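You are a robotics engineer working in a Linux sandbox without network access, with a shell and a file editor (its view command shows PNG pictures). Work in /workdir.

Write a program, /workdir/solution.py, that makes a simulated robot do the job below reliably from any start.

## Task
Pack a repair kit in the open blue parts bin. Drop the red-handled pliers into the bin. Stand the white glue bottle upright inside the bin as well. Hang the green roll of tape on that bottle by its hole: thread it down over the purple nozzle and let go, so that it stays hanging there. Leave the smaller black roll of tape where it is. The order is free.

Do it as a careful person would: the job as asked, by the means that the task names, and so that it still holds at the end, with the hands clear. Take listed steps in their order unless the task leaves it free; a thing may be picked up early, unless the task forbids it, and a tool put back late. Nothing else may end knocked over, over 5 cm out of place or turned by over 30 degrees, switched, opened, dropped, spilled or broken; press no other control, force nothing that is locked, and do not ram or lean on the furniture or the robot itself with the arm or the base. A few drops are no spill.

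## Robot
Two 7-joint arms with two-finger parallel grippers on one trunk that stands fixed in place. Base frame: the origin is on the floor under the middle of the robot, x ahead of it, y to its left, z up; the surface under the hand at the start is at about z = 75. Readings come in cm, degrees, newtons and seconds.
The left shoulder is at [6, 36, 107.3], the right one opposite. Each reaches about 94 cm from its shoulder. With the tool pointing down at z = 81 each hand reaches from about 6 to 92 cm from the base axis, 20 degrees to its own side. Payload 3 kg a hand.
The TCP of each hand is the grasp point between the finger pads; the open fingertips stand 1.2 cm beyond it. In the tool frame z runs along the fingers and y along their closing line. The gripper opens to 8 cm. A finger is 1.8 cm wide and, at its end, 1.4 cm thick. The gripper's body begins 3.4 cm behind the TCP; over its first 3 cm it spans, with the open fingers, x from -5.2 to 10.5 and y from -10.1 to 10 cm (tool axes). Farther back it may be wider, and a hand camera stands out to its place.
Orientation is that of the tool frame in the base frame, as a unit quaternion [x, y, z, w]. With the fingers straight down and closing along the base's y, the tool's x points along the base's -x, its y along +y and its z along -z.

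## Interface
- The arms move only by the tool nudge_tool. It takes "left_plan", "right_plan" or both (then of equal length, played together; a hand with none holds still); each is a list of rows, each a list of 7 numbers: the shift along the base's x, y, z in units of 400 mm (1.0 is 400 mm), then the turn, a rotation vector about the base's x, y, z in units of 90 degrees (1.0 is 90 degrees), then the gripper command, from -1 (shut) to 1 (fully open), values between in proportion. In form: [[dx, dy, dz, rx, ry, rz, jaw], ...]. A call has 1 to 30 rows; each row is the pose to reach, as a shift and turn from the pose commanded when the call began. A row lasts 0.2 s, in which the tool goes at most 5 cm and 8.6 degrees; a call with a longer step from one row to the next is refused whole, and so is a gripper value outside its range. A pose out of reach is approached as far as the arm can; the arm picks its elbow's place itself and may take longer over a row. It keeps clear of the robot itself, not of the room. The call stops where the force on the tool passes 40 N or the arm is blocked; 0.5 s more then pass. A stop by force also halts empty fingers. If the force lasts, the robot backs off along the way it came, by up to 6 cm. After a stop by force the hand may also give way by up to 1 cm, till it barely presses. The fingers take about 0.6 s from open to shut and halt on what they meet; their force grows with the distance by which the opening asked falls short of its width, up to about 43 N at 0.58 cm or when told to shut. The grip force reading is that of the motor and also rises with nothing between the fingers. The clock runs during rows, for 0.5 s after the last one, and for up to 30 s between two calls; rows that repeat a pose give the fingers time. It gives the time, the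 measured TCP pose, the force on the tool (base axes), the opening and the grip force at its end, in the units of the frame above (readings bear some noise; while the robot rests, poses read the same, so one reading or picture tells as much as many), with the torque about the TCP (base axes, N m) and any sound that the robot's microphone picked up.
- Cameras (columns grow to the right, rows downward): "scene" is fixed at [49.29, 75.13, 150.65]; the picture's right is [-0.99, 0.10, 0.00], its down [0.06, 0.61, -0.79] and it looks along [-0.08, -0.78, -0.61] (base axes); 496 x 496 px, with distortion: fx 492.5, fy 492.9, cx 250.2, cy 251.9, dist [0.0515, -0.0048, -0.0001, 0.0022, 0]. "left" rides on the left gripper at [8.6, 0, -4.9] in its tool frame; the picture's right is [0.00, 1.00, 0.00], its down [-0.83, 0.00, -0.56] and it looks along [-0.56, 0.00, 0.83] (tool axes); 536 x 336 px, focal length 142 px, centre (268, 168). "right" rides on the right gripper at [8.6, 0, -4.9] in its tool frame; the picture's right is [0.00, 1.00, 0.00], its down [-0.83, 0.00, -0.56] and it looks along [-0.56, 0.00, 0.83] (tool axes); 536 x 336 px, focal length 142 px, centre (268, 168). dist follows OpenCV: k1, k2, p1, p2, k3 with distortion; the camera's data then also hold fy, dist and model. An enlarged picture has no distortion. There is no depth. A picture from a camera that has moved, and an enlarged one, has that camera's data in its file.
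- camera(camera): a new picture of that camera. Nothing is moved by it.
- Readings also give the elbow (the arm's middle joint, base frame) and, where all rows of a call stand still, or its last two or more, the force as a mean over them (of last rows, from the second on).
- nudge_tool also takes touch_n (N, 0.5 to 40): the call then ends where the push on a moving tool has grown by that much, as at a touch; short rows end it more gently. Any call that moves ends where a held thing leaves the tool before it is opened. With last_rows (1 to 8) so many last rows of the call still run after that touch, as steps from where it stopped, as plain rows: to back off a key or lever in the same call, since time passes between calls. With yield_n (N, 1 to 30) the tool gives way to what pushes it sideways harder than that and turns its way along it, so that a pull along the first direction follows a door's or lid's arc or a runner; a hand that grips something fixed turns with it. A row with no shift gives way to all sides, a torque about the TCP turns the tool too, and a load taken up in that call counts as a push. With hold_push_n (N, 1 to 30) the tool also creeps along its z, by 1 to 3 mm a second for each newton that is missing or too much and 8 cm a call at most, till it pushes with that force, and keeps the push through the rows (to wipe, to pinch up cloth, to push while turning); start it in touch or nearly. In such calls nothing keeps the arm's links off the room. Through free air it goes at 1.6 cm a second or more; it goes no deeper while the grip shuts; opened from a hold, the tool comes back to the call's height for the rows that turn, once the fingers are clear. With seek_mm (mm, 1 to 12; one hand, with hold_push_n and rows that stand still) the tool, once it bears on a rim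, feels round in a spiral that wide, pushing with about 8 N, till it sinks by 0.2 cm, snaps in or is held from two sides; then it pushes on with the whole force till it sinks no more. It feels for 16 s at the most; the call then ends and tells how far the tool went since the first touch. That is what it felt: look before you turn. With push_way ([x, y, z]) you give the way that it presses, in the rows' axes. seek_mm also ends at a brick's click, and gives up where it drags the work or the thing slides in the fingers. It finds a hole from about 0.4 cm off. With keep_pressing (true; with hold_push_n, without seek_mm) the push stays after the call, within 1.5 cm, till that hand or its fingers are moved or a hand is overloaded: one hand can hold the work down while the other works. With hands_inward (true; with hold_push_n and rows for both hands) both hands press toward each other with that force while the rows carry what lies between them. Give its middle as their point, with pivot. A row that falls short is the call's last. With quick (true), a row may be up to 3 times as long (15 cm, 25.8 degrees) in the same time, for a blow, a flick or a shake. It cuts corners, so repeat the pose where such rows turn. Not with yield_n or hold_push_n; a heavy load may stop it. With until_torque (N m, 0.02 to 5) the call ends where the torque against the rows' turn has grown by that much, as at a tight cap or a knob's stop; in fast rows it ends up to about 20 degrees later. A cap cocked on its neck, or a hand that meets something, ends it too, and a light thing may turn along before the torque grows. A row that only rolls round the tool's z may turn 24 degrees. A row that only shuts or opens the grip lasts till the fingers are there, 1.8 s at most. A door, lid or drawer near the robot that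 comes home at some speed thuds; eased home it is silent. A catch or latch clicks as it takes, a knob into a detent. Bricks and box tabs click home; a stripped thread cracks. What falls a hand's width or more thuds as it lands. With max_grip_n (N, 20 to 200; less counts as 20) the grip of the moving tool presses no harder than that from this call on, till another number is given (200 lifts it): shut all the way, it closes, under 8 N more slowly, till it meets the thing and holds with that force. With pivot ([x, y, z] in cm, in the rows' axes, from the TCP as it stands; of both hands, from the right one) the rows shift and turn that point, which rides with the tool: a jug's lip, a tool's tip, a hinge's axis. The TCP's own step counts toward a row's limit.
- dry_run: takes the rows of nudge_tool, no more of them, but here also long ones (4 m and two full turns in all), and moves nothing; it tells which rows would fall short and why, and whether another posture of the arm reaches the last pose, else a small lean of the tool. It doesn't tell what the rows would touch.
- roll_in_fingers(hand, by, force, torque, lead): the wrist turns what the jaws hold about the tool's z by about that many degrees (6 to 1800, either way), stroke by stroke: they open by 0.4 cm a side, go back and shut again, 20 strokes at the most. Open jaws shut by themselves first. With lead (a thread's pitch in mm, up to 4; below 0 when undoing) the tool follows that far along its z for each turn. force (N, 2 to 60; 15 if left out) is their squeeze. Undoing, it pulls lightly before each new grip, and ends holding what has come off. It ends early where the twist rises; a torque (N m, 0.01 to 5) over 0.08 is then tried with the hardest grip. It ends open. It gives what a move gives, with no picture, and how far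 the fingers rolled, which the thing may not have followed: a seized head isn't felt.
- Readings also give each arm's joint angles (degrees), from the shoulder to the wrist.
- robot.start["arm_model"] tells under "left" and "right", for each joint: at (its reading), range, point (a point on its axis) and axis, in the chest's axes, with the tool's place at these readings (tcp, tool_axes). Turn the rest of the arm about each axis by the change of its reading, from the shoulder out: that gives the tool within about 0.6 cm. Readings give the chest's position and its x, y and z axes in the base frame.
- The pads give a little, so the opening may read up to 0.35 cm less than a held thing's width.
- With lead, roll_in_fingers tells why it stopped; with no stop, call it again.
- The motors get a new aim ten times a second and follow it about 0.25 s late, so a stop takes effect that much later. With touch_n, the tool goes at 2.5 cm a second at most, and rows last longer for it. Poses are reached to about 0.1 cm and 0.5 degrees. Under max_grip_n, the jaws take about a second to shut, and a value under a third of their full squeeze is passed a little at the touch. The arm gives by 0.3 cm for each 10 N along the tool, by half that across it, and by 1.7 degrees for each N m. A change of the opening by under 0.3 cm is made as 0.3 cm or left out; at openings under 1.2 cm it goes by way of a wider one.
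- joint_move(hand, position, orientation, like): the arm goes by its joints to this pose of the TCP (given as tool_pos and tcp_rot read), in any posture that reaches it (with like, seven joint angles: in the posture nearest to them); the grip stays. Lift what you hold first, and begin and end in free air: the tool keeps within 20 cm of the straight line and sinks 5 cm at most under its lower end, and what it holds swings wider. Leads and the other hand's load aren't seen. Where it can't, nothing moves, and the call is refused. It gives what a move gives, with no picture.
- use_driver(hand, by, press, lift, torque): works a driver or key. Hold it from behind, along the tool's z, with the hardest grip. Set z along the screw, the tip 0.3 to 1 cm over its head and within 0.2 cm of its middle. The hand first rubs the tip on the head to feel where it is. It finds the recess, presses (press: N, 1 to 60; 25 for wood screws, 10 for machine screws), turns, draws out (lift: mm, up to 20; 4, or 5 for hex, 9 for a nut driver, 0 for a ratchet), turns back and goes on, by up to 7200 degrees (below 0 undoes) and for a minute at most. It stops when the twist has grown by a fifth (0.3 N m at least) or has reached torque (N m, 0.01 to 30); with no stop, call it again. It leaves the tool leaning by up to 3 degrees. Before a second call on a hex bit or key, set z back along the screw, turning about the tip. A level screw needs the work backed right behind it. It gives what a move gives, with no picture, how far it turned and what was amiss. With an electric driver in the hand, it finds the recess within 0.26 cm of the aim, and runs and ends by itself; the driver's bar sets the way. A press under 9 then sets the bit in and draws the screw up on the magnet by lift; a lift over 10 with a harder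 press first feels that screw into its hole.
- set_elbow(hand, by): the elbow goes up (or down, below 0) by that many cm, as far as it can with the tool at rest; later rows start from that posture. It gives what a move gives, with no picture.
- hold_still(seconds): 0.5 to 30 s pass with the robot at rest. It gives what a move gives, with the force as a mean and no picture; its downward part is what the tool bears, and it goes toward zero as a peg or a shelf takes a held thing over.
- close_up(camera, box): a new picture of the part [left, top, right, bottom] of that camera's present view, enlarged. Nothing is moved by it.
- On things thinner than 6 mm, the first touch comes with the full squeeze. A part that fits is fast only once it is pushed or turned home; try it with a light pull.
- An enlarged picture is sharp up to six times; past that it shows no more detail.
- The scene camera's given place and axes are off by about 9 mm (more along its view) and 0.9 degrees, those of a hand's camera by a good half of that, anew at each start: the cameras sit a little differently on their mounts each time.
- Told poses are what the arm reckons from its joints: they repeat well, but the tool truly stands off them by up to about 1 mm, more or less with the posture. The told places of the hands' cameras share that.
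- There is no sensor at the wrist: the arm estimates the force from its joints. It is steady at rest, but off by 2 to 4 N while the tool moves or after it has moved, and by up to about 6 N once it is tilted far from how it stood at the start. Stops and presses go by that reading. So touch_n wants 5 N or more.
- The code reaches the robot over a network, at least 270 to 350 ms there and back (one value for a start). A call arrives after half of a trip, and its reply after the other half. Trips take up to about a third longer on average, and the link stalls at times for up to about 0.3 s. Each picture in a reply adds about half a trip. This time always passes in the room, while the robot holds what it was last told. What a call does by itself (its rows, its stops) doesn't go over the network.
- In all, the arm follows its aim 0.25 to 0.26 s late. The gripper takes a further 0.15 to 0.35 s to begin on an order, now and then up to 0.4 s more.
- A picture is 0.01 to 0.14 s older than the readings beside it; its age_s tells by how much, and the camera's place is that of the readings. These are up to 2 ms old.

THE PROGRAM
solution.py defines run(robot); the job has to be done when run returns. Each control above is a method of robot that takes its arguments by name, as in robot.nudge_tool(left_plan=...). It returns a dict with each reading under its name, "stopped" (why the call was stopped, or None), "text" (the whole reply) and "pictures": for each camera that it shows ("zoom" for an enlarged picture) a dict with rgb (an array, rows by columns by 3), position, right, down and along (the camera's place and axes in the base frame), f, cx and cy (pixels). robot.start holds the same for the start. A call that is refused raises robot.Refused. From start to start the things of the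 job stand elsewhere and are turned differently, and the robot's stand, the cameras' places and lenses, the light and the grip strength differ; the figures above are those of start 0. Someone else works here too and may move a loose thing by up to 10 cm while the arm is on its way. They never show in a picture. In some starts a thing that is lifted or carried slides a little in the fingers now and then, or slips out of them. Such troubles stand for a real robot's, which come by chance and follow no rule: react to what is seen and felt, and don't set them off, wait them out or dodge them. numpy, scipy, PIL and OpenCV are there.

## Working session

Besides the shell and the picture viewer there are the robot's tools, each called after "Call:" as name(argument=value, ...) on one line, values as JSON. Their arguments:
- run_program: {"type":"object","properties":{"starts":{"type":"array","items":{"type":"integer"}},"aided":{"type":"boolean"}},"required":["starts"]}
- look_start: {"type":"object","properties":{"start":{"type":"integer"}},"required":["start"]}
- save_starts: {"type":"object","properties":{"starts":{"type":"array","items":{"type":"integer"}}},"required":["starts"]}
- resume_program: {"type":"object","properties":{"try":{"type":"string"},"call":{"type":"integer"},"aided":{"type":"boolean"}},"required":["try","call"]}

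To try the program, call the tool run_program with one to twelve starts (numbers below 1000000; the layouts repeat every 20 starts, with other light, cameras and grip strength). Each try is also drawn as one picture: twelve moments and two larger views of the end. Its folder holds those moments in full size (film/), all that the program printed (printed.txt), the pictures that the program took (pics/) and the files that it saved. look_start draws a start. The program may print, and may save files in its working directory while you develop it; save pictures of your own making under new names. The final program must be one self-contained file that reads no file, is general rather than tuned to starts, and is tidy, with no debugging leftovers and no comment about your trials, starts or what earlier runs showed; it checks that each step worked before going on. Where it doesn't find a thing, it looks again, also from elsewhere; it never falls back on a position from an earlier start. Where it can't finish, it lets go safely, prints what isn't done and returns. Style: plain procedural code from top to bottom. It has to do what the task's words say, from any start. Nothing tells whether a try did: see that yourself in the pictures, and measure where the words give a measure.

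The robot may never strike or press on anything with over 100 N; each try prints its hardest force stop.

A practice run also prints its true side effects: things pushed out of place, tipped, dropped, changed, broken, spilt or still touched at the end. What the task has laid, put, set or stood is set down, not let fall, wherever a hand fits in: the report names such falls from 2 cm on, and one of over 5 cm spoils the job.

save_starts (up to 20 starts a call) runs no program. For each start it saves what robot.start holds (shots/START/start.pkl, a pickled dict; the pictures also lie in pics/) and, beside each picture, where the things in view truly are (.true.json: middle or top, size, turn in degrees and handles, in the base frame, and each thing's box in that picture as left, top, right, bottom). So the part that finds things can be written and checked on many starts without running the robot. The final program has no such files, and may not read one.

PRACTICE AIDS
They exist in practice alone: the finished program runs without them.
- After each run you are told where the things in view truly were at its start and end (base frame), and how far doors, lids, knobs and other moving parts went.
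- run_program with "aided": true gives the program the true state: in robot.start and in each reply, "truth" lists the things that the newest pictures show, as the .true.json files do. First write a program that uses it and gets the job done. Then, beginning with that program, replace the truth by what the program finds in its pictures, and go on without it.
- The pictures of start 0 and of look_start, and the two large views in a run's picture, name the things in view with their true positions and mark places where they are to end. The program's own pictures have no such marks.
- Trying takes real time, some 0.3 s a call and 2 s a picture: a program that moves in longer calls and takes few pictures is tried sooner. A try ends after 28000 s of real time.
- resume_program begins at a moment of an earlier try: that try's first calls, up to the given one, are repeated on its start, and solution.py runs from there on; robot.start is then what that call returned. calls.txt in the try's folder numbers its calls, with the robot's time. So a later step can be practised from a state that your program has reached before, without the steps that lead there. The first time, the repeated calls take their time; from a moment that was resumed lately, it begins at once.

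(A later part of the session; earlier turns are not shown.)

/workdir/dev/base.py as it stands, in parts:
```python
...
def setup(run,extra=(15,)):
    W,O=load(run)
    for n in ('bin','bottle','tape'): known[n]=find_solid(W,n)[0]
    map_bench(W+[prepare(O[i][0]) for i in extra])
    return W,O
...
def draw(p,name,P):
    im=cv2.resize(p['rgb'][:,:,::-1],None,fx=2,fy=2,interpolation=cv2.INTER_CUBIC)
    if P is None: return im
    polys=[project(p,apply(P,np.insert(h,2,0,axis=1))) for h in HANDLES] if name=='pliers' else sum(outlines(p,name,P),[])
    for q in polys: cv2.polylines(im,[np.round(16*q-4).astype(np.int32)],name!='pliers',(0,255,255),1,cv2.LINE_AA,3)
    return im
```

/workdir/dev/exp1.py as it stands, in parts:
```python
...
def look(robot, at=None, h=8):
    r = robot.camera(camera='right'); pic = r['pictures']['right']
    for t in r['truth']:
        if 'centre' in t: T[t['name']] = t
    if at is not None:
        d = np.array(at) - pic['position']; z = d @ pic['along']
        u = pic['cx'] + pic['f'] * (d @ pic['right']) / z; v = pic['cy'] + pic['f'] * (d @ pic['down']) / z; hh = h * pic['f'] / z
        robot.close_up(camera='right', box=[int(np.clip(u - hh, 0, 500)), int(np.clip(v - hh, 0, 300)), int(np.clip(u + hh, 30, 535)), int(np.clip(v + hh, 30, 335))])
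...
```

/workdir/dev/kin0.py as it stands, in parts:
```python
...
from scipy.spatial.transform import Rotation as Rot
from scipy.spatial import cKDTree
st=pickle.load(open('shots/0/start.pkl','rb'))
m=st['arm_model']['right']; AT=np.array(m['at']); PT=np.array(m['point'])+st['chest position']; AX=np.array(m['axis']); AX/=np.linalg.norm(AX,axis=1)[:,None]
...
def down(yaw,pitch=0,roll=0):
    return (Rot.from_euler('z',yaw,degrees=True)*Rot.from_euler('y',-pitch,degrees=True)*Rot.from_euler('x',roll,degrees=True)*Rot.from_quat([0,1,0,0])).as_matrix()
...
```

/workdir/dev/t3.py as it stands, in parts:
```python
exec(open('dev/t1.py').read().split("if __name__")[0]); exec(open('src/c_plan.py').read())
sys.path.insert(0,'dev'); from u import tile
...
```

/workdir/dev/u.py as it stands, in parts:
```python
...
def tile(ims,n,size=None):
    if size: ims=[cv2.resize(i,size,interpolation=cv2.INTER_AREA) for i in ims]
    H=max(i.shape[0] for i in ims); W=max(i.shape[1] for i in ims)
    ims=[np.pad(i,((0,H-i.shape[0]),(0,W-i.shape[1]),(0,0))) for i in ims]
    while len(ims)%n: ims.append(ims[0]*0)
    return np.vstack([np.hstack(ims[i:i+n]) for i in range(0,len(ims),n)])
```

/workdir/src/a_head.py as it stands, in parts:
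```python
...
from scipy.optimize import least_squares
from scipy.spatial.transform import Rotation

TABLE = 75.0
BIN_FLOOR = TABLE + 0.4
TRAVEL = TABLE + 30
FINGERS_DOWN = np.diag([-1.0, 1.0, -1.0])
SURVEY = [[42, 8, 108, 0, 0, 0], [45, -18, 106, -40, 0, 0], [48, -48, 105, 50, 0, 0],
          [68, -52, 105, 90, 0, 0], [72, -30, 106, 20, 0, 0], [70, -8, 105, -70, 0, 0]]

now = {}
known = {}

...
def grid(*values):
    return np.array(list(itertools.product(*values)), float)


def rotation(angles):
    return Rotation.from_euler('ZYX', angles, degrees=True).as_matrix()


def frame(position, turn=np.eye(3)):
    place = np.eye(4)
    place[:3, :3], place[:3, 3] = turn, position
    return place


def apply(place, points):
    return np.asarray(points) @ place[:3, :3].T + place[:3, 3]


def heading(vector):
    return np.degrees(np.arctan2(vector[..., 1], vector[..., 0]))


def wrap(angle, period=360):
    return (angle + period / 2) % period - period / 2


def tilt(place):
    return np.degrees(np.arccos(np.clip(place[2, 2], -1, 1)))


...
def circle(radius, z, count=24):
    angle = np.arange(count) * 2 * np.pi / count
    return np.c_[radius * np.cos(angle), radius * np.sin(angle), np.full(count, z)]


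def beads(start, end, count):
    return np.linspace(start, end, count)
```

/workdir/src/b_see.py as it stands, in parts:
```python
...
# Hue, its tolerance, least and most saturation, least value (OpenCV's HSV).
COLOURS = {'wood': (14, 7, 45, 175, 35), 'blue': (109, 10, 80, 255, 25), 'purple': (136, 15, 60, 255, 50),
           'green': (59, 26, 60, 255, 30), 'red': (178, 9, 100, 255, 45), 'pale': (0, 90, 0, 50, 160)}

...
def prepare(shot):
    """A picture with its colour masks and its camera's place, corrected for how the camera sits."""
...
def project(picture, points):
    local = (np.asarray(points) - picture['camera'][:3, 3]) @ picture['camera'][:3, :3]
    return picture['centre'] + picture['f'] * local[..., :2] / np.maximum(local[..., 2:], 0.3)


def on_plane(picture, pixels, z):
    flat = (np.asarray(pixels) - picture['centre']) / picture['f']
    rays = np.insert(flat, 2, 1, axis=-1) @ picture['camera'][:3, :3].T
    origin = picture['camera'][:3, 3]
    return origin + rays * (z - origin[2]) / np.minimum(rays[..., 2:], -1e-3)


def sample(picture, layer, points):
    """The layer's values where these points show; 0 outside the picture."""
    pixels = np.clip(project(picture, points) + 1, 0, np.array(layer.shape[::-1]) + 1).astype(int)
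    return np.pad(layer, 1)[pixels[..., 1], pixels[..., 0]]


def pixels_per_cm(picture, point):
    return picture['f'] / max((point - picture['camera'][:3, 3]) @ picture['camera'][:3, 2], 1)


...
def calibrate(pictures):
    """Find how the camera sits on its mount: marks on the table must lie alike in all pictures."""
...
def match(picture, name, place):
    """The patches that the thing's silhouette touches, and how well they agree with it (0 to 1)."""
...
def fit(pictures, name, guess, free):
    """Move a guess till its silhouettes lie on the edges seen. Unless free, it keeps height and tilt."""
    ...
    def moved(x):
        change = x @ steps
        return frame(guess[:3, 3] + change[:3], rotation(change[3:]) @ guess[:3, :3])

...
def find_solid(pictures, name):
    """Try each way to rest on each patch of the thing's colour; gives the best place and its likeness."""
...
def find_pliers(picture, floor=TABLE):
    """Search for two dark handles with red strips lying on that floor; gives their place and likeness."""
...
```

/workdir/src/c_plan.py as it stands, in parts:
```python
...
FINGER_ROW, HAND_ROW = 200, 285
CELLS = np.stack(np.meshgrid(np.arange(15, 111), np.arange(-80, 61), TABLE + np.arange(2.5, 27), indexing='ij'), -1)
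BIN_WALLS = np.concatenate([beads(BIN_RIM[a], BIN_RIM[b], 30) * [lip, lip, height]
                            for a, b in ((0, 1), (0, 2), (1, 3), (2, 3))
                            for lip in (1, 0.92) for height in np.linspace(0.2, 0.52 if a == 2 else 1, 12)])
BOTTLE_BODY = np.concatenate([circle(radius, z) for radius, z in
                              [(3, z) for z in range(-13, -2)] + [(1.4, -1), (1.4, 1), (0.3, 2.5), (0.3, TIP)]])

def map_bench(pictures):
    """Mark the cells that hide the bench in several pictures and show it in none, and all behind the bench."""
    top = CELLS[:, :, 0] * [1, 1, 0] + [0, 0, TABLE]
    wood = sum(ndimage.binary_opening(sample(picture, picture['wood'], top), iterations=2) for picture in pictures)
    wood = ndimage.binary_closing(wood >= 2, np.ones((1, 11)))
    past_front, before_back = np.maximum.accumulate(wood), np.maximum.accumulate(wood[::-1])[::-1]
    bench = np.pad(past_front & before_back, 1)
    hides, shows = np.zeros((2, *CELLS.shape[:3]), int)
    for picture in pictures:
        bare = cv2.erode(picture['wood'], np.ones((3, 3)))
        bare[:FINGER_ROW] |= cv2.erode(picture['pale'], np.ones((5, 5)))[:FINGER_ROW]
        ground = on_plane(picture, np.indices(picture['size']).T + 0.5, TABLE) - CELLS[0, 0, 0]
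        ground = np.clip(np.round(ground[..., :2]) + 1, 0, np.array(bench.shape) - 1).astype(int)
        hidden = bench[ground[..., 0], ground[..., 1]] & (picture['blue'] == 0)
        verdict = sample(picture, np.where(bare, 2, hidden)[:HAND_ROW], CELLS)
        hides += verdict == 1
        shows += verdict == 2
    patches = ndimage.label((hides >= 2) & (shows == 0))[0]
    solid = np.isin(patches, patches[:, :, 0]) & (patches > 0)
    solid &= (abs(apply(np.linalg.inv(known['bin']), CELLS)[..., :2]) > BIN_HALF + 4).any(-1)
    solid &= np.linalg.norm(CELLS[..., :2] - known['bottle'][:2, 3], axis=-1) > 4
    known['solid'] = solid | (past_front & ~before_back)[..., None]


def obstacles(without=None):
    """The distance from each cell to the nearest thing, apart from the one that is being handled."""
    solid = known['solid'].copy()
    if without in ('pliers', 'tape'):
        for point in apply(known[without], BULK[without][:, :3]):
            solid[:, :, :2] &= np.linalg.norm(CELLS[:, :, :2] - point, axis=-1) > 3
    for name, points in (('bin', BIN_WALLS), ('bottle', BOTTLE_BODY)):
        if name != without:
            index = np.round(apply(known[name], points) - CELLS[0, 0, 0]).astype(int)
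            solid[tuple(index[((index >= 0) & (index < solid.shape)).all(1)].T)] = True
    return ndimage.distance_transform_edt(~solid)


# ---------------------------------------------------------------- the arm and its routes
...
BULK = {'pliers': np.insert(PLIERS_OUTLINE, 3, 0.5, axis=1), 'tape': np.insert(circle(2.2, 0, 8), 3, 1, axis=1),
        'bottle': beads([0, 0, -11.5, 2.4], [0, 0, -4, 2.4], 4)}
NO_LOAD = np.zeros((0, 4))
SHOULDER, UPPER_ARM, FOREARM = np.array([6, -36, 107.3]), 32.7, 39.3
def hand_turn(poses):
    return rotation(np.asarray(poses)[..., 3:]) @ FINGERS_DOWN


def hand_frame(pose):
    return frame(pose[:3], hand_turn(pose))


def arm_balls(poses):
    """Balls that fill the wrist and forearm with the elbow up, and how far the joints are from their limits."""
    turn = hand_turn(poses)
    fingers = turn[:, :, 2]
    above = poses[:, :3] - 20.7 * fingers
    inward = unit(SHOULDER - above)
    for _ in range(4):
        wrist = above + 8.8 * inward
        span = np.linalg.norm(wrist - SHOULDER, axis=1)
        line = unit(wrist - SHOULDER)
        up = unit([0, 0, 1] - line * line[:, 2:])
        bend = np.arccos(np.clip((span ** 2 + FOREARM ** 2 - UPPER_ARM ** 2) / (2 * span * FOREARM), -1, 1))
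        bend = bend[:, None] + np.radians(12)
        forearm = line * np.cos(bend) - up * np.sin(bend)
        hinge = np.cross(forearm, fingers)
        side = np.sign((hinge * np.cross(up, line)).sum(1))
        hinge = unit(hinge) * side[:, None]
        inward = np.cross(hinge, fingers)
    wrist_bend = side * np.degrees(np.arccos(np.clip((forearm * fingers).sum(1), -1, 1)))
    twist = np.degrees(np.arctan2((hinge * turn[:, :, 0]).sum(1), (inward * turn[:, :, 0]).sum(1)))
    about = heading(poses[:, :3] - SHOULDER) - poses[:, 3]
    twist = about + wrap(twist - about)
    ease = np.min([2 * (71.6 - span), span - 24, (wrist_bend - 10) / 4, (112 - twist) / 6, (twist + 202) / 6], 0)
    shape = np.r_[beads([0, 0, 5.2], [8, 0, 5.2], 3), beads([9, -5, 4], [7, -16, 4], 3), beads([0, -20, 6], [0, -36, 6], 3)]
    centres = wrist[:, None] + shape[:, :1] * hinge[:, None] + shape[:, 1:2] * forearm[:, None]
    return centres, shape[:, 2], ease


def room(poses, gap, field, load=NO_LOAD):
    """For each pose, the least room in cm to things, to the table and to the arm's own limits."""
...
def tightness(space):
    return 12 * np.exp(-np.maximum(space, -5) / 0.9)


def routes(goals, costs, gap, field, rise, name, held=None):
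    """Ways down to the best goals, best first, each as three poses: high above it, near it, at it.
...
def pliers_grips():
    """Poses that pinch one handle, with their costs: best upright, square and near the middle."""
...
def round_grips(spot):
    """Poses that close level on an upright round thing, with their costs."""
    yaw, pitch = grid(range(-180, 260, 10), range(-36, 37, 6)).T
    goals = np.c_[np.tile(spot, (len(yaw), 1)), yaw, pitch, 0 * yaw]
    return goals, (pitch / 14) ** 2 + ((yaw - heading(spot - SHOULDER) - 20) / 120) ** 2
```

```bash
cd /workdir; python3 - <<'E'
s=open('src/c_plan.py').read()
a=s.index("def map_bench("); b=s.index("    for name, points in (('bin', BIN_WALLS)")
s=s[:a]+'''def map_bench(pictures):
    """Find how far the bench top reaches, and begin the map of what stands on it."""
    top = CELLS[:, :, 0] * [1, 1, 0] + [0, 0, TABLE]
    wood = sum(ndimage.binary_opening(sample(picture, picture['wood'], top), iterations=2) for picture in pictures)
    wood = ndimage.binary_closing(wood >= 2, np.ones((1, 11)))
    past_front, before_back = np.maximum.accumulate(wood), np.maximum.accumulate(wood[::-1])[::-1]
    known['bench'], known['back'] = past_front & before_back, past_front & ~before_back
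    known['hides'], known['shows'] = np.zeros((2, *CELLS.shape[:3]), int)
    for picture in pictures:
        add_to_map(picture)


def add_to_map(picture):
    """Count for each cell whether it hides the bench or shows it. The bin, bottle and tape don't count."""
    bare = cv2.erode(picture['wood'], np.ones((3, 3)))
    bare[:FINGER_ROW] |= cv2.erode(picture['pale'], np.ones((5, 5)))[:FINGER_ROW]
    ground = on_plane(picture, np.indices(picture['size']).T + 0.5, TABLE) - CELLS[0, 0, 0]
    hidden = ndimage.map_coordinates(known['bench'], [ground[..., 0], ground[..., 1]], order=0)
    verdict = np.where(bare, 2, hidden & (picture['blue'] + picture['green'] == 0)).astype(np.uint8)
    bottle = project(picture, apply(known['bottle'], BOTTLE_BODY * [1.2, 1.2, 1.05]))
    cv2.fillConvexPoly(verdict, cv2.convexHull(bottle.astype(np.int32)), 0)
    verdict = sample(picture, verdict[:HAND_ROW], CELLS)
    known['hides'] += verdict == 1
    known['shows'] += verdict == 2


def obstacles(without=None):
    """The distance from each cell to the nearest thing, apart from the one that is being handled."""
    solid = (known['hides'] >= 2) & (known['shows'] == 0)
    solid &= (abs(apply(np.linalg.inv(known['bin']), CELLS)[..., :2]) > BIN_HALF + 3).any(-1)
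    if without in BULK:
        for point in apply(known[without], BULK[without][:, :3]):
            solid &= np.linalg.norm((CELLS - point) * [1, 1, 0.5], axis=-1) > 2
    patches = ndimage.label(solid)[0]
    solid &= np.isin(patches, patches[:, :, 0])
    solid[known['back']] = True
'''+s[b:]
s=s.replace("shape = np.r_[beads([0, 0, 5.2], [8, 0, 5.2], 3), beads([9, -5, 4], [7, -16, 4], 3), beads([0, -20, 6], [0, -36, 6], 3)]","shape = np.r_[beads([0, 0, 6], [8, 0, 6], 3), beads([9, -5, 5], [7, -16, 5], 3), beads([0, -20, 7], [0, -36, 7], 3)]")
open('src/c_plan.py','w').write(s)
E
cat > src/d_move.py <<'E'
# ---------------------------------------------------------------- moving

class Setback(Exception):
    """A step did not go as planned."""


def hand_pose():
    """The right hand's pose, with its yaw counted as the wrist is wound."""
    position = np.array(now['right_tool_pos'])
    turn = Rotation.from_quat(now['right_tcp_rot']).as_matrix() @ FINGERS_DOWN
    yaw, pitch, roll = Rotation.from_matrix(turn).as_euler('ZYX', degrees=True)
    about = heading(position - SHOULDER) - now['right_joint angles'][6]
    return np.r_[position, about + wrap(yaw - about), pitch, roll]


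def rows_to(poses):
    start = hand_pose()
    turns = Rotation.from_matrix(hand_turn(poses) @ hand_turn(start).T).as_rotvec(degrees=True)
    return np.c_[(poses[:, :3] - start[:3]) / 40, turns / 90, np.full(len(poses), known['gap'] / 4 - 1)].tolist()


def holding():
    return known['gap'] == 0 and now['right_gripper_width'] > 0.35


def go(robot, goal, step=3.5, touch=None):
    """Go straight to a pose, easing in and out. With touch, stop at that force and tell whether it did."""
    start, goal = hand_pose(), np.asarray(goal, float)
    length = max(np.linalg.norm((goal - start)[:3]), abs(goal - start)[3:].sum() / 2)
    count = int(np.ceil(length / step)) + 2
    pace = np.cumsum(np.minimum(np.minimum(np.arange(count, 0, -1), np.arange(count) + 1), 3))
    poses = start + (goal - start) * pace[:, None] / pace[-1]
    guard = {'touch_n': touch} if touch else {}
    for part in np.array_split(poses, int(np.ceil(count / 24))):
        now.update(robot.nudge_tool(right_plan=rows_to(part), **guard))
        if now['stopped']:
            if touch and 'left the tool' not in now['stopped']:
                return True
            raise Setback(now['stopped'])
    if np.linalg.norm((hand_pose() - goal)[:3]) > 0.8:
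        raise Setback('the arm fell short of its aim')
    return False


def set_jaws(robot, gap):
    known['gap'] = gap
    now.update(robot.nudge_tool(right_plan=[[0] * 6 + [gap / 4 - 1]] * 3))


def load_in_hand():
    if not holding():
        return NO_LOAD
    balls = BULK[known['carried']]
    return np.c_[apply(known['held'], balls[:, :3]), balls[:, 3]]


def travel(robot, goal):
    """Cross to a pose high over the bench, as low as the hand and its load clear all things."""
    start, load = hand_pose(), load_in_hand()
    if abs(goal - start).max() < 0.5:
        return
    way = [goal]
    if holding():
        field = obstacles(known['carried'])
        for z in TRAVEL + np.arange(0, 13, 3):
            way = [np.r_[end[:2], max(end[2], z), end[3:]] for end in (start, goal)]
            if room(beads(*way, 30), 3, field, load)[3:-3].min() > 2:
                break
        way.append(goal)
    for pose in way:
        if abs(pose - hand_pose()).max() > 0.7:
            go(robot, pose, 3 if holding() else 4)


def reachable(robot, route):
    """Ask the robot whether it can follow these poses from where it stands."""
    ends = [hand_pose(), *route]
    poses = np.concatenate([beads(a, b, 9)[1:] for a, b in zip(ends, ends[1:])])
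    try:
        return 'right hand would fall short' not in robot.dry_run(right_plan=rows_to(poses))
    except robot.Refused:
        return True


def back_off(robot):
    """Go back up the way that the hand came down."""
    while known['way back']:
        pose = known['way back'].pop()
        if pose[2] > hand_pose()[2]:
            go(robot, pose, 2.5)


# ---------------------------------------------------------------- looking

SIZE = {'bin': 17, 'bottle': 4.5, 'tape': 5, 'pliers': 11}


def middle(name, place):
    return apply(place, PLIERS_MIDDLE) if name == 'pliers' else apply(place, [0, 0, 8 * (name == 'bin')])


def wide_picture(robot):
    return prepare(robot.camera(camera='right')['pictures']['right'])


def close_picture(robot, point, radius):
    """An enlarged picture of what lies within that radius of a point."""
    view = dict(known['lens'], camera=hand_frame(hand_pose()) @ known['lens']['in hand'] @ known['mount'])
    half = np.clip(radius * pixels_per_cm(view, point), 24, 160) * np.array([1.2, 1])
    centre = np.clip(project(view, point), half, view['size'] - half)
    box = [int(edge) for edge in np.r_[centre - half, centre + half]]
    return prepare(robot.close_up(camera='right', box=box)['pictures']['zoom'])


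def search(picture, name):
    return find_pliers(picture) if name == 'pliers' else find_solid([picture], name)


def measure(robot, name):
    """Look for a thing from where the hand is, first widely, then closely; tells whether it was found."""
    wide = wide_picture(robot)
    place, score = search(wide, name)
    if score > 0.25 and name != 'bin':
        known['picture'] = close_picture(robot, middle(name, place), SIZE[name])
        place, score = search(known['picture'], name)
    found = score > (0.48 if name == 'pliers' else 0.7)
    if found:
        known[name] = place
    known['wide'] = wide
    if not holding() and hand_pose()[2] > TRAVEL - 2:
        add_to_map(wide)
    return found


def view_over(point):
    """The hand pose nearest to the present one that puts the camera high over a point."""
    start = hand_pose()
    yaw, ahead, pitch = grid(range(-180, 260, 10), [8.6, 5, 12], [0, -15, 15]).T
    poses = np.c_[point[0] + ahead * np.cos(np.radians(yaw)), point[1] + ahead * np.sin(np.radians(yaw)),
                  np.full(len(yaw), TRAVEL), yaw, pitch, 0 * yaw]
    cost = (tightness(room(poses, 8, obstacles(known['carried']), load_in_hand()) / 2)
            + abs(yaw - start[3]) / 90 + abs(ahead - 8.6) / 2 + abs(pitch) / 8)
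    return poses[cost.argmin()]


def locate(robot, name):
    """Look for a thing from above its last known place, then from all over the bench."""
    views = [view_over(middle(name, known[name]))] if name in known else []
    for view in views + SURVEY + SURVEY_MORE:
        travel(robot, np.array(view, float))
        if measure(robot, name):
            return
    raise Setback('the %s cannot be seen' % name)


def survey(robot):
    """Look over the whole bench: calibrate the camera, find the things and map what stands about."""
    pictures = []
    for views in (SURVEY, SURVEY_MORE):
        for view in views:
            travel(robot, np.array(view, float))
            pictures.append(wide_picture(robot))
        calibrate(pictures)
        for name in SOLIDS:
            place, score = find_solid(pictures, name)
            if score > 0.5:
                known[name] = place
        if 'bin' in known and 'bottle' in known:
            break
    else:
        raise Setback('the bin and the bottle cannot both be seen')
    place, score = max((find_pliers(picture) for picture in pictures), key=lambda item: item[1])
    if score > 0.45:
        known['pliers'] = place
    map_bench(pictures)


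E
cat > src/e_job.py <<'E'
# ---------------------------------------------------------------- taking things

def distance_moved(name, before):
    points = BIN_FOOT if name == 'bin' else PLIERS_OUTLINE if name == 'pliers' else np.zeros((1, 3))
    return np.linalg.norm(apply(known[name], points) - apply(before, points), axis=1).max()


def come_near(robot, name, plan):
    """Follow a planned route to just above its goal and look again; start anew if the thing has moved.

    Gives the goal, corrected by the last look.
    """
    for _ in range(4):
        before = known[name]
        route = next((route for route in plan()[:8] if reachable(robot, route)), None)
        if route is None:
            raise Setback('there is no free way to the %s' % name)
        high, near, goal = route
        travel(robot, high)
        known['way back'] = [high, near]
        go(robot, near, 2.5)
        if measure(robot, name) and distance_moved(name, before) < 1.2:
            shift = known[name] @ np.linalg.inv(before) if name in ('pliers', 'bin') else frame(
                known[name][:3, 3] - before[:3, 3])
            return np.r_[apply(shift, goal[:3]), goal[3] + heading(shift[:3, 0]), goal[4:]]
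        back_off(robot)
        locate(robot, name)
    raise Setback('the %s does not stay in place' % name)


GRIPS = {'pliers': (2.6, 4, 0.5, 1.8), 'bottle': (8, 6, 2.5, 3.2), 'tape': (8, 4, 5.6, 6.5)}


def pick_up(robot, name):
    gap, rise, thinnest, thickest = GRIPS[name]
    known['gap'], known['carried'] = gap, None

    def plan():
        grips = pliers_grips() if name == 'pliers' else round_grips(known[name][:3, 3] + [0, 0, 0.7])
        return routes(*grips, gap, obstacles(name), rise, name)

    locate(robot, name)
    goal = come_near(robot, name, plan)
    go(robot, np.r_[goal[:3] - (rise - 1.5) * hand_turn(goal)[:, 2], goal[3:]], 1.5)
    if go(robot, goal, 1, touch=8) and hand_pose()[2] > goal[2] + 0.4:
        raise Setback('the fingers met something beside the %s' % name)
    set_jaws(robot, 0)
    if not thinnest < now['right_gripper_width'] < thickest:
        set_jaws(robot, gap)
        raise Setback('the fingers did not close on the %s' % name)
    known['carried'], known['held'] = name, np.linalg.inv(hand_frame(hand_pose())) @ known[name]
    back_off(robot)


def measure_in_hand(robot, name):
    """See how the carried thing lies in the fingers."""
    hand = hand_frame(hand_pose())
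    expected = hand @ known['held']
    picture = close_picture(robot, expected[:3, 3], 5)
    guesses = [frame(expected[:3, 3] + [0, 0, -drop], expected[:3, :3]) for drop in np.arange(0, 4.1, 0.5)]
    place = fit([picture], name, max(guesses, key=lambda guess: match(picture, name, guess)[1]), True)
    score = match(picture, name, place)[1]
    if score < 0.5:
        raise Setback('the %s is not seen in the fingers' % name)
    known['held'] = np.linalg.inv(hand) @ place


def upright_poses(target, yaws):
    """Hand poses that put the carried thing at a point with its axis upright, turned by these yaws."""
    pose = hand_pose()
    axis = hand_turn(pose) @ known['held'][:3, 2]
    upright = Rotation.align_vectors([[0, 0, 1]], [axis])[0].as_matrix() @ rotation(pose[3:])
    yaw, pitch, roll = Rotation.from_matrix(upright).as_euler('ZYX', degrees=True)
    poses = np.zeros((len(yaws), 6)) + [0, 0, 0, pose[3] + wrap(yaw - pose[3]), pitch, roll]
    poses[:, 3] += yaws
    poses[:, :3] = target - hand_turn(poses) @ known['held'][:3, 3]
    return poses


# ---------------------------------------------------------------- the pliers

def drop_pliers(robot):
    """Lower the pliers into one end of the bin as far as the hand can go, and let go."""
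    def plan():
        yaw, pitch, z, end = grid(range(-180, 260, 8), range(-30, 31, 10), [10.6, 11.6, 13, 15], [-1, 1]).T
        goals = np.c_[0 * z, 0 * z, TABLE + z, yaw, pitch, 0 * z]
        outline = apply(known['held'], PLIERS_OUTLINE) @ hand_turn(goals).transpose(0, 2, 1) @ known['bin'][:3, :3]
        low, high = outline[..., :2].min(1), outline[..., :2].max(1)
        slack = BIN_INSIDE - np.maximum((high - low) / 2, [6.8, 0])
        offset = np.c_[end * (slack[:, 0] - 1.2), 0 * end]
        goals[:, :2] = apply(known['bin'], np.c_[offset - (high + low) / 2, 0 * end])[:, :2]
        far = np.linalg.norm(apply(known['bin'], np.c_[offset, 0 * end]) - SHOULDER, axis=1)
        handles_out = end * (outline[:, -1, 0] - outline[:, 0, 0]) > 0
        costs = tightness(slack[:, 1]) + 0.7 * z + abs(pitch) / 20 - far / 8 - 1.5 * handles_out
        return routes(goals, costs, 3, obstacles('pliers'), 7, 'pliers', known['held'])

    goal = come_near(robot, 'bin', plan)
    if go(robot, goal, 1.5, touch=8):
        go(robot, hand_pose() + [0, 0, 0.5, 0, 0, 0])
    set_jaws(robot, 4)
    back_off(robot)


def look_into_bin(robot):
    """Note what lies on the bin's floor; tells whether the pliers' red handles are among it."""
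    known['gap'] = 8
    locate(robot, 'bin')
    travel(robot, view_over(middle('bin', known['bin']))) if np.linalg.norm(
        known['wide']['camera'][:2, 3] - known['bin'][:2, 3]) > 5 else None
    picture = close_picture(robot, known['bin'][:3, 3], 13)
    floor = grid(np.arange(-10.2, 10.3, 0.2), np.arange(-6.2, 6.3, 0.2), [1])
    spots = apply(known['bin'], floor)
    known['clutter'] = floor[sample(picture, cv2.erode(1 - picture['blue'], np.ones((2, 2))), spots) > 0, :2]
    return sample(picture, picture['red'], spots).sum() * 0.2 ** 2 > 1.0


# ---------------------------------------------------------------- the bottle

def bottle_yaw(pictures):
    """Which way the bottle's broad side runs: its body must hide the table in all pictures."""
    yaws = np.arange(0, 180, 5)
    body = np.concatenate([circle(1, z, 16) * [3.3, 2.1, 1] for z in range(-12, -4)])
    seen = [picture for picture in pictures if match(picture, 'bottle', known['bottle'])[1] > 0.45]
    shown = [sum(sample(picture, picture['wood'], apply(frame(known['bottle'][:3, 3], rotation([yaw, 0, 0])), body)).sum()
                 for picture in seen) for yaw in yaws]
    return yaws[ndimage.gaussian_filter1d(np.array(shown, float), 2, mode='wrap').argmin()]


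def stand_bottle(robot):
    """Set the bottle down on the freest part of the bin's floor."""
    def plan():
        turn, along, across = grid(range(-200, 201, 10), np.arange(-7, 7.1, 0.5), np.arange(-3, 3.1, 0.5)).T
        spots = np.c_[along, across, np.full(len(turn), BIN_FLOOR - TABLE + CAP_HEIGHT)]
        goals = upright_poses(apply(known['bin'], spots), turn)
        broad = heading(hand_turn(goals) @ known['held'][:3, 0] @ known['bin'][:3, :3])
        ends = 1.3 * np.c_[np.cos(np.radians(broad)), np.sin(np.radians(broad))]
        space = (BIN_INSIDE - abs(spots[:, :2]) - abs(ends)).min(1) - 2.1
        if len(known['clutter']):
            tree = cKDTree(known['clutter'])
            space = np.min([space] + [tree.query(spots[:, :2] + side * ends)[0] - 2.3 for side in (1, -1)], 0)
        costs = 3 * tightness(space) + abs(turn) / 150 + np.linalg.norm(goals[:, :3] - SHOULDER, axis=1) / 30
        best = np.argsort(costs)[:1500]
        best = best[space[best] > 0.1]
        return routes(goals[best], costs[best], 8, obstacles('bottle'), 14, 'bottle', known['held']) if len(best) else []

    measure_in_hand(robot, 'bottle')
    goal = come_near(robot, 'bin', plan)
    touched = go(robot, goal + [0, 0, 1, 0, 0, 0], 2, touch=8) or go(robot, goal - [0, 0, 0.7, 0, 0, 0], 0.3, touch=6)
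    if touched and hand_pose()[2] > goal[2] + 0.5:
        raise Setback('the bottle met something above the floor of the bin')
    known['bottle'] = hand_frame(hand_pose()) @ known['held']
    set_jaws(robot, 8)
    back_off(robot)


def bottle_stands_in_bin(robot):
    locate(robot, 'bottle')
    inside = abs(apply(np.linalg.inv(known['bin']), known['bottle'][:3, 3])[:2]) < BIN_INSIDE
    return inside.all() and tilt(known['bottle']) < 6


# ---------------------------------------------------------------- the tape

def hang_tape(robot):
    """Thread the tape down over the nozzle and let go just above the bottle's shoulder."""
    def plan():
        turn = np.arange(-200, 201, 10)
        goals = upright_poses(known['bottle'][:3, 3] + [0, 0, 0.1], turn)
        return routes(goals, abs(turn) / 150, 8, obstacles('bottle'), 11, 'tape', known['held'])

    measure_in_hand(robot, 'tape')
    come_near(robot, 'bottle', plan)
    measure_in_hand(robot, 'tape')
    goal = upright_poses(known['bottle'][:3, 3] + [0, 0, 0.1], [0])[0]
    go(robot, goal + [0, 0, 5.5, 0, 0, 0], 2)
    go(robot, goal + [0, 0, 2.6, 0, 0, 0], 1, touch=6)
    if go(robot, goal, 0.4, touch=6) and hand_pose()[2] > goal[2] + 0.8:
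        raise Setback('the tape caught on the cap')
    known['tape'] = hand_frame(hand_pose()) @ known['held']
    set_jaws(robot, 8)
    back_off(robot)


def tape_hangs(robot):
    locate(robot, 'tape')
    off = apply(np.linalg.inv(known['bottle']), known['tape'][:3, 3])
    return np.linalg.norm(off[:2]) < 1.2 and -2 < off[2] < 2.5


# ---------------------------------------------------------------- the job

STEPS = [('pliers', drop_pliers, look_into_bin, 'the pliers are not in the bin'),
         ('bottle', stand_bottle, bottle_stands_in_bin, 'the bottle does not stand in the bin'),
         ('tape', hang_tape, tape_hangs, 'the tape does not hang on the bottle')]


def run(robot):
    now.update(robot.start)
    known.clear()
    known.update({'mount': np.eye(4), 'gap': 8, 'carried': None, 'way back': [], 'clutter': []})
    lens = prepare(robot.start['pictures']['right'])
    known['lens'] = dict(lens, **{'in hand': np.linalg.inv(hand_frame(hand_pose())) @ lens['told']})

    aside = (np.array([30, 62, 118]) - now['left_tool_pos']) / 40
    now.update(robot.nudge_tool(left_plan=[[*(aside * k / 20), 0, 0, 0, 1] for k in range(1, 21)]))
    survey(robot)

    for name, deliver, done, complaint in STEPS:
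        for _ in range(4):
            try:
                back_off(robot)
                if not holding():
                    pick_up(robot, name)
                deliver(robot)
                if done(robot):
                    break
            except Setback as setback:
                print('%s: %s' % (name, setback))
        else:
            print('Not done: ' + complaint)
    back_off(robot)
E
python3 - <<'E'
s=open('/workdir/src/a_head.py').read()
s=s.replace("from scipy.spatial.transform","from scipy.spatial import cKDTree\nfrom scipy.spatial.transform")
s=s.replace("\nnow = {}","SURVEY_MORE = [[50, 26, 108, 40, 0, 0], [40, -30, 112, 0, 0, 0], [72, -44, 105, 160, 0, 0], [62, 12, 108, 90, 0, 0]]\n\nnow = {}")
open('/workdir/src/a_head.py','w').write(s)
E
cat > dev/t7.py <<'E'
exec(open('dev/base.py').read())
# in-hand fits and bottle yaw on the aided logs
for s in range(10):
    W,O=setup(f'005_start{s}'); K=list(O); T=O[13][2]
    out=['yaw err %.0f'%wrap(bottle_yaw(W)-T['glue bottle']['yaw'],180)]
    for i in K:
        sh,S,T=O[i]
        if S['right_gripper_force']>10 and sh['f']<150 and S['right_tool_pos'][2]>100 and S['right_gripper_width']>2:
            name,tn,dz=('bottle','glue bottle',5.2) if S['right_gripper_width']<4 else('tape','insulating tape',0)
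            p=prepare(sh); g=frame(np.array(S['right_tool_pos'])-[0,0,.7]); P=fit([p],name,g,True)
            out.append('%s %s t%.0f/%d q%.2f'%(name[0],P[:3,3]-T[tn]['centre']-[0,0,dz],tilt(P),T[tn]['tilt'],match(p,name,P)[1]))
    print(s,*out)
E
python3 dev/t7.py
```

```text
0 yaw err 7 b [-0.49  0.06  0.3 ] t22/0 q0.88 b [-0.02 -0.35  0.16] t21/1 q0.86 t [-0.01 -0.02  0.05] t1/0 q0.94 t [-0.   -0.   -0.01] t1/0 q0.94
1 yaw err -5 b [0.19 0.11 0.09] t16/1 q0.90 b [0.06 0.11 0.12] t20/1 q0.90
2 yaw err 3
3 yaw err 0 b [ 0.81 -0.03 -0.44] t1/1 q0.88 b [-0.17 -0.01  0.19] t20/0 q0.75 t [-0.06  0.17 -0.03] t0/0 q0.93 t [-0.12  0.02  0.01] t2/0 q0.91
4 yaw err 1 b [-0.25  0.06  0.13] t18/0 q0.91 b [-0.22  0.01  0.16] t14/0 q0.90 t [-0.06 -0.06  0.05] t1/0 q0.92 t [-0.11  0.01 -0.05] t0/0 q0.94
5 yaw err 4 b [-0.38  0.11  0.24] t21/0 q0.89 b [-0.41 -0.04  0.3 ] t21/0 q0.88 t [-0.11  0.18 -0.1 ] t0/0 q0.94 t [-0.06 -0.02  0.03] t1/0 q0.94
6 yaw err 2 b [-0.5   0.05  0.2 ] t24/1 q0.88 b [-0.04  0.28 -0.11] t12/0 q0.86 t [-0.08  0.07 -0.06] t1/0 q0.93 t [-0.2  -0.04 -0.02] t1/0 q0.92
7 yaw err -5 b [-0.22  0.16  0.21] t19/0 q0.90 b [-0.29 -0.05  0.22] t21/0 q0.86 t [-0.09  0.24 -0.09] t1/0 q0.93 t [-0.05  0.1   0.06] t2/1 q0.92
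8 yaw err 6 b [-0.22 -0.17  0.2 ] t21/1 q0.89 b [-0.42  0.01  0.26] t19/0 q0.87 t [ 0.05  0.04 -0.03] t1/0 q0.94 t [-0.   -0.1  -0.07] t0/0 q0.93
9 yaw err 9 b [-0.38 -0.03  0.26] t20/0 q0.88 b [-0.33 -0.04  0.18] t22/0 q0.81 t [ 0.03  0.22 -0.13] t1/0 q0.93 t [ 0.07  0.01 -0.07] t1/0 q0.93
```

```bash
cd /workdir; cat > dev/t8.py <<'E'
exec(open('dev/base.py').read())
ims=[]
for s,ks in ((0,None),(2,None)):
    W,O=load(f'005_start{s}')
    for i in O:
        sh,S,T=O[i]
        if S['right_gripper_force']>10 and sh['f']<150 and S['right_tool_pos'][2]>100 and 1<S['right_gripper_width']<7:
            name='bottle' if S['right_gripper_width']<4 else 'tape'
            p=prepare(sh); g=frame(np.array(S['right_tool_pos'])-[0,0,.7 if S['right_gripper_width']>2 else 3.5]); im=draw(p,name,g)
            ims.append(im[150:672,290:790])
cv2.imwrite('/tmp/a.png',tile([ims[k] for k in (1,3,4)],3))
E
python3 dev/t8.py
```

```text
(no output)
```

View /tmp/a.png

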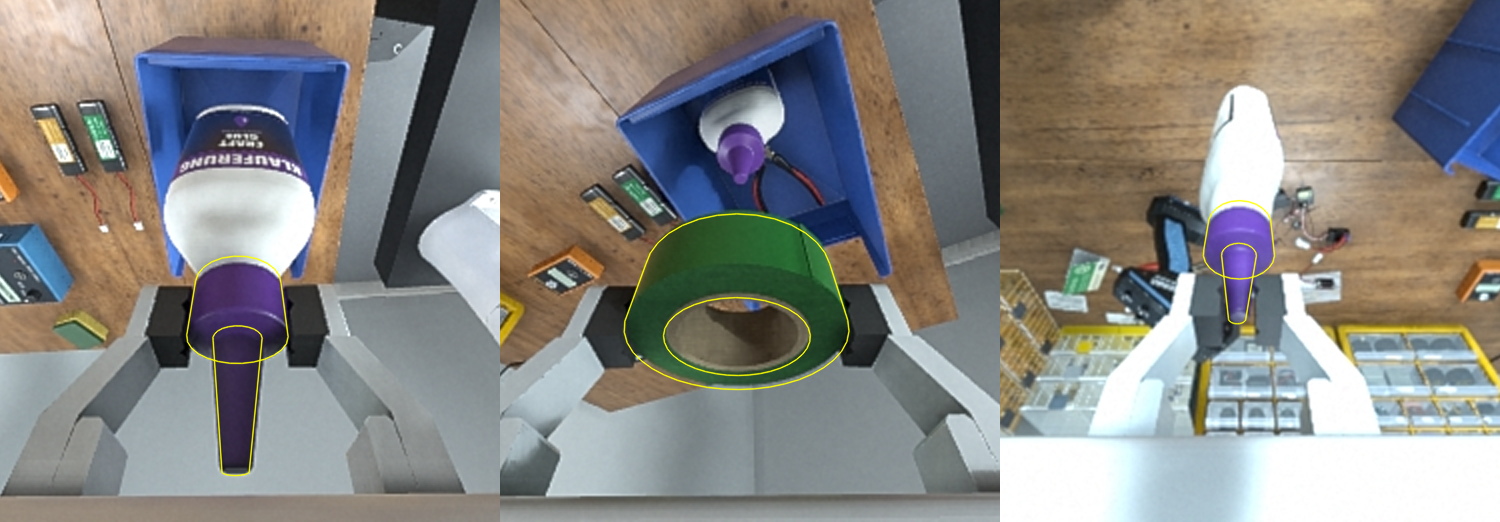

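```bash
cd /workdir; sed -i "s/'purple': (136, 15, 60, 255, 50)/'purple': (139, 18, 60, 255, 18)/; s/'green': (59, 26, 60, 255, 30)/'green': (59, 26, 60, 255, 15)/" src/b_see.py; python3 dev/t7.py | cut -c1-100; python3 - <<'E'
exec(open('dev/base.py').read())
ims=[]
for s in (0,4,7):
    W,O=load(f'005_start{s}')
    i=[i for i in O if O[i][1]['right_gripper_force']>10 and O[i][1]['right_tool_pos'][2]>100 and 2<O[i][1]['right_gripper_width']<4][0]
    sh,S,T=O[i]; p=prepare(sh); g=frame(np.array(S['right_tool_pos'])-[0,0,.7]); P=fit([p],'bottle',g,True)
    p['rgb']=p['rgb'].copy(); im=draw(p,'bottle',P)[280:672,420:650]; p['rgb'][p['purple']>0]=(255,0,255); ims+=[im,draw(p,'bottle',g)[280:672,420:650]]
cv2.imwrite('/tmp/a.png',tile(ims,6))
E
```

```text
0 yaw err 7 b [-0.51  0.07  0.31] t22/0 q0.88 b [-0.03 -0.57  0.29] t24/1 q0.88 t [-0.02 -0.02  0.05
1 yaw err -5 b [0.11 0.11 0.12] t19/1 q0.89 b [-0.16  0.01  0.24] t24/1 q0.89
2 yaw err 3
3 yaw err 0 b [-0.15 -0.06  0.21] t22/1 q0.88 b [-0.01  0.06  0.07] t18/0 q0.89 t [-0.05  0.14 -0.  
4 yaw err 1 b [-0.53  0.05  0.28] t22/0 q0.89 b [-0.44 -0.2   0.33] t18/0 q0.89 t [-0.07 -0.07  0.05
5 yaw err 4 b [-0.45  0.11  0.28] t22/0 q0.88 b [-0.53 -0.08  0.38] t22/0 q0.87 t [-0.11  0.18 -0.09
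6 yaw err 2 b [-0.51  0.05  0.2 ] t24/1 q0.88 b [-0.27 -0.07  0.13] t21/0 q0.84 t [-0.09  0.08 -0.07
7 yaw err -5 b [-0.35  0.14  0.28] t21/0 q0.89 b [-0.46 -0.12  0.32] t23/0 q0.84 t [-0.1   0.24 -0.0
8 yaw err 6 b [-0.25 -0.17  0.22] t21/1 q0.89 b [-0.42  0.01  0.26] t19/0 q0.87 t [ 0.05  0.04 -0.03
9 yaw err 4 b [-0.51 -0.03  0.31] t22/0 q0.89 b [-0.07 -0.04  0.03] t20/0 q0.89 t [ 0.03  0.2  -0.11
```

View /tmp/a.png

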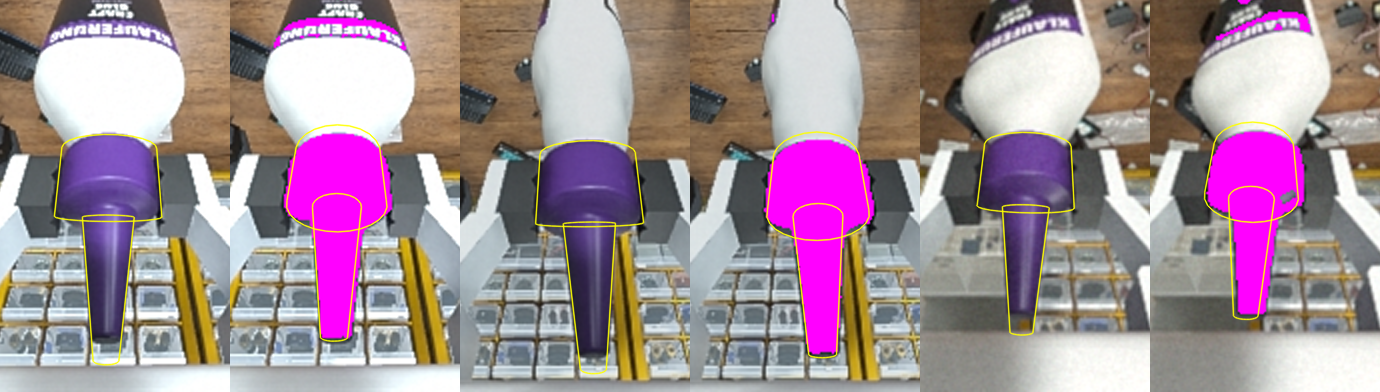

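```bash
cd /workdir; python3 - <<'E'
exec(open('dev/base.py').read())
from u import plane
ims=[]
for s in (0,4,6,8):
    W,O=load(f'005_start{s}')
    i=[i for i in O if O[i][0]['f']>150 and abs(O[i][1]['right_tool_pos'][2]-95)<.5][0]
    sh,S,T=O[i]; p=prepare(sh); c=np.array(T['glue bottle']['centre'])+[0,0,5.2]
    C=p['camera']; q=dict(rgb=p['rgb'],position=C[:3,3],right=C[:3,0],down=C[:3,1],along=C[:3,2],f=p['f'],cx=p['centre'][0],cy=p['centre'][1])
    P,sc=find_solid([p],'bottle'); print(P[:3,3]-c,sc,tilt(fit([p],'bottle',P,True)))
    ims.append(draw(p,'bottle',frame(c))[60:672,340:730])
cv2.imwrite('/tmp/a.png',tile(ims,4))
E
```

```text
[ 0.1  -0.01  0.  ] 0.9443939669271306 1.129926064016452
[0.03 0.01 0.  ] 0.9480028154143938 1.1623471502586302
[0.01 0.1  0.  ] 0.945613338626439 2.04186309421149
[ 0.11 -0.07  0.  ] 0.9405713144226928 1.123828544660889
```

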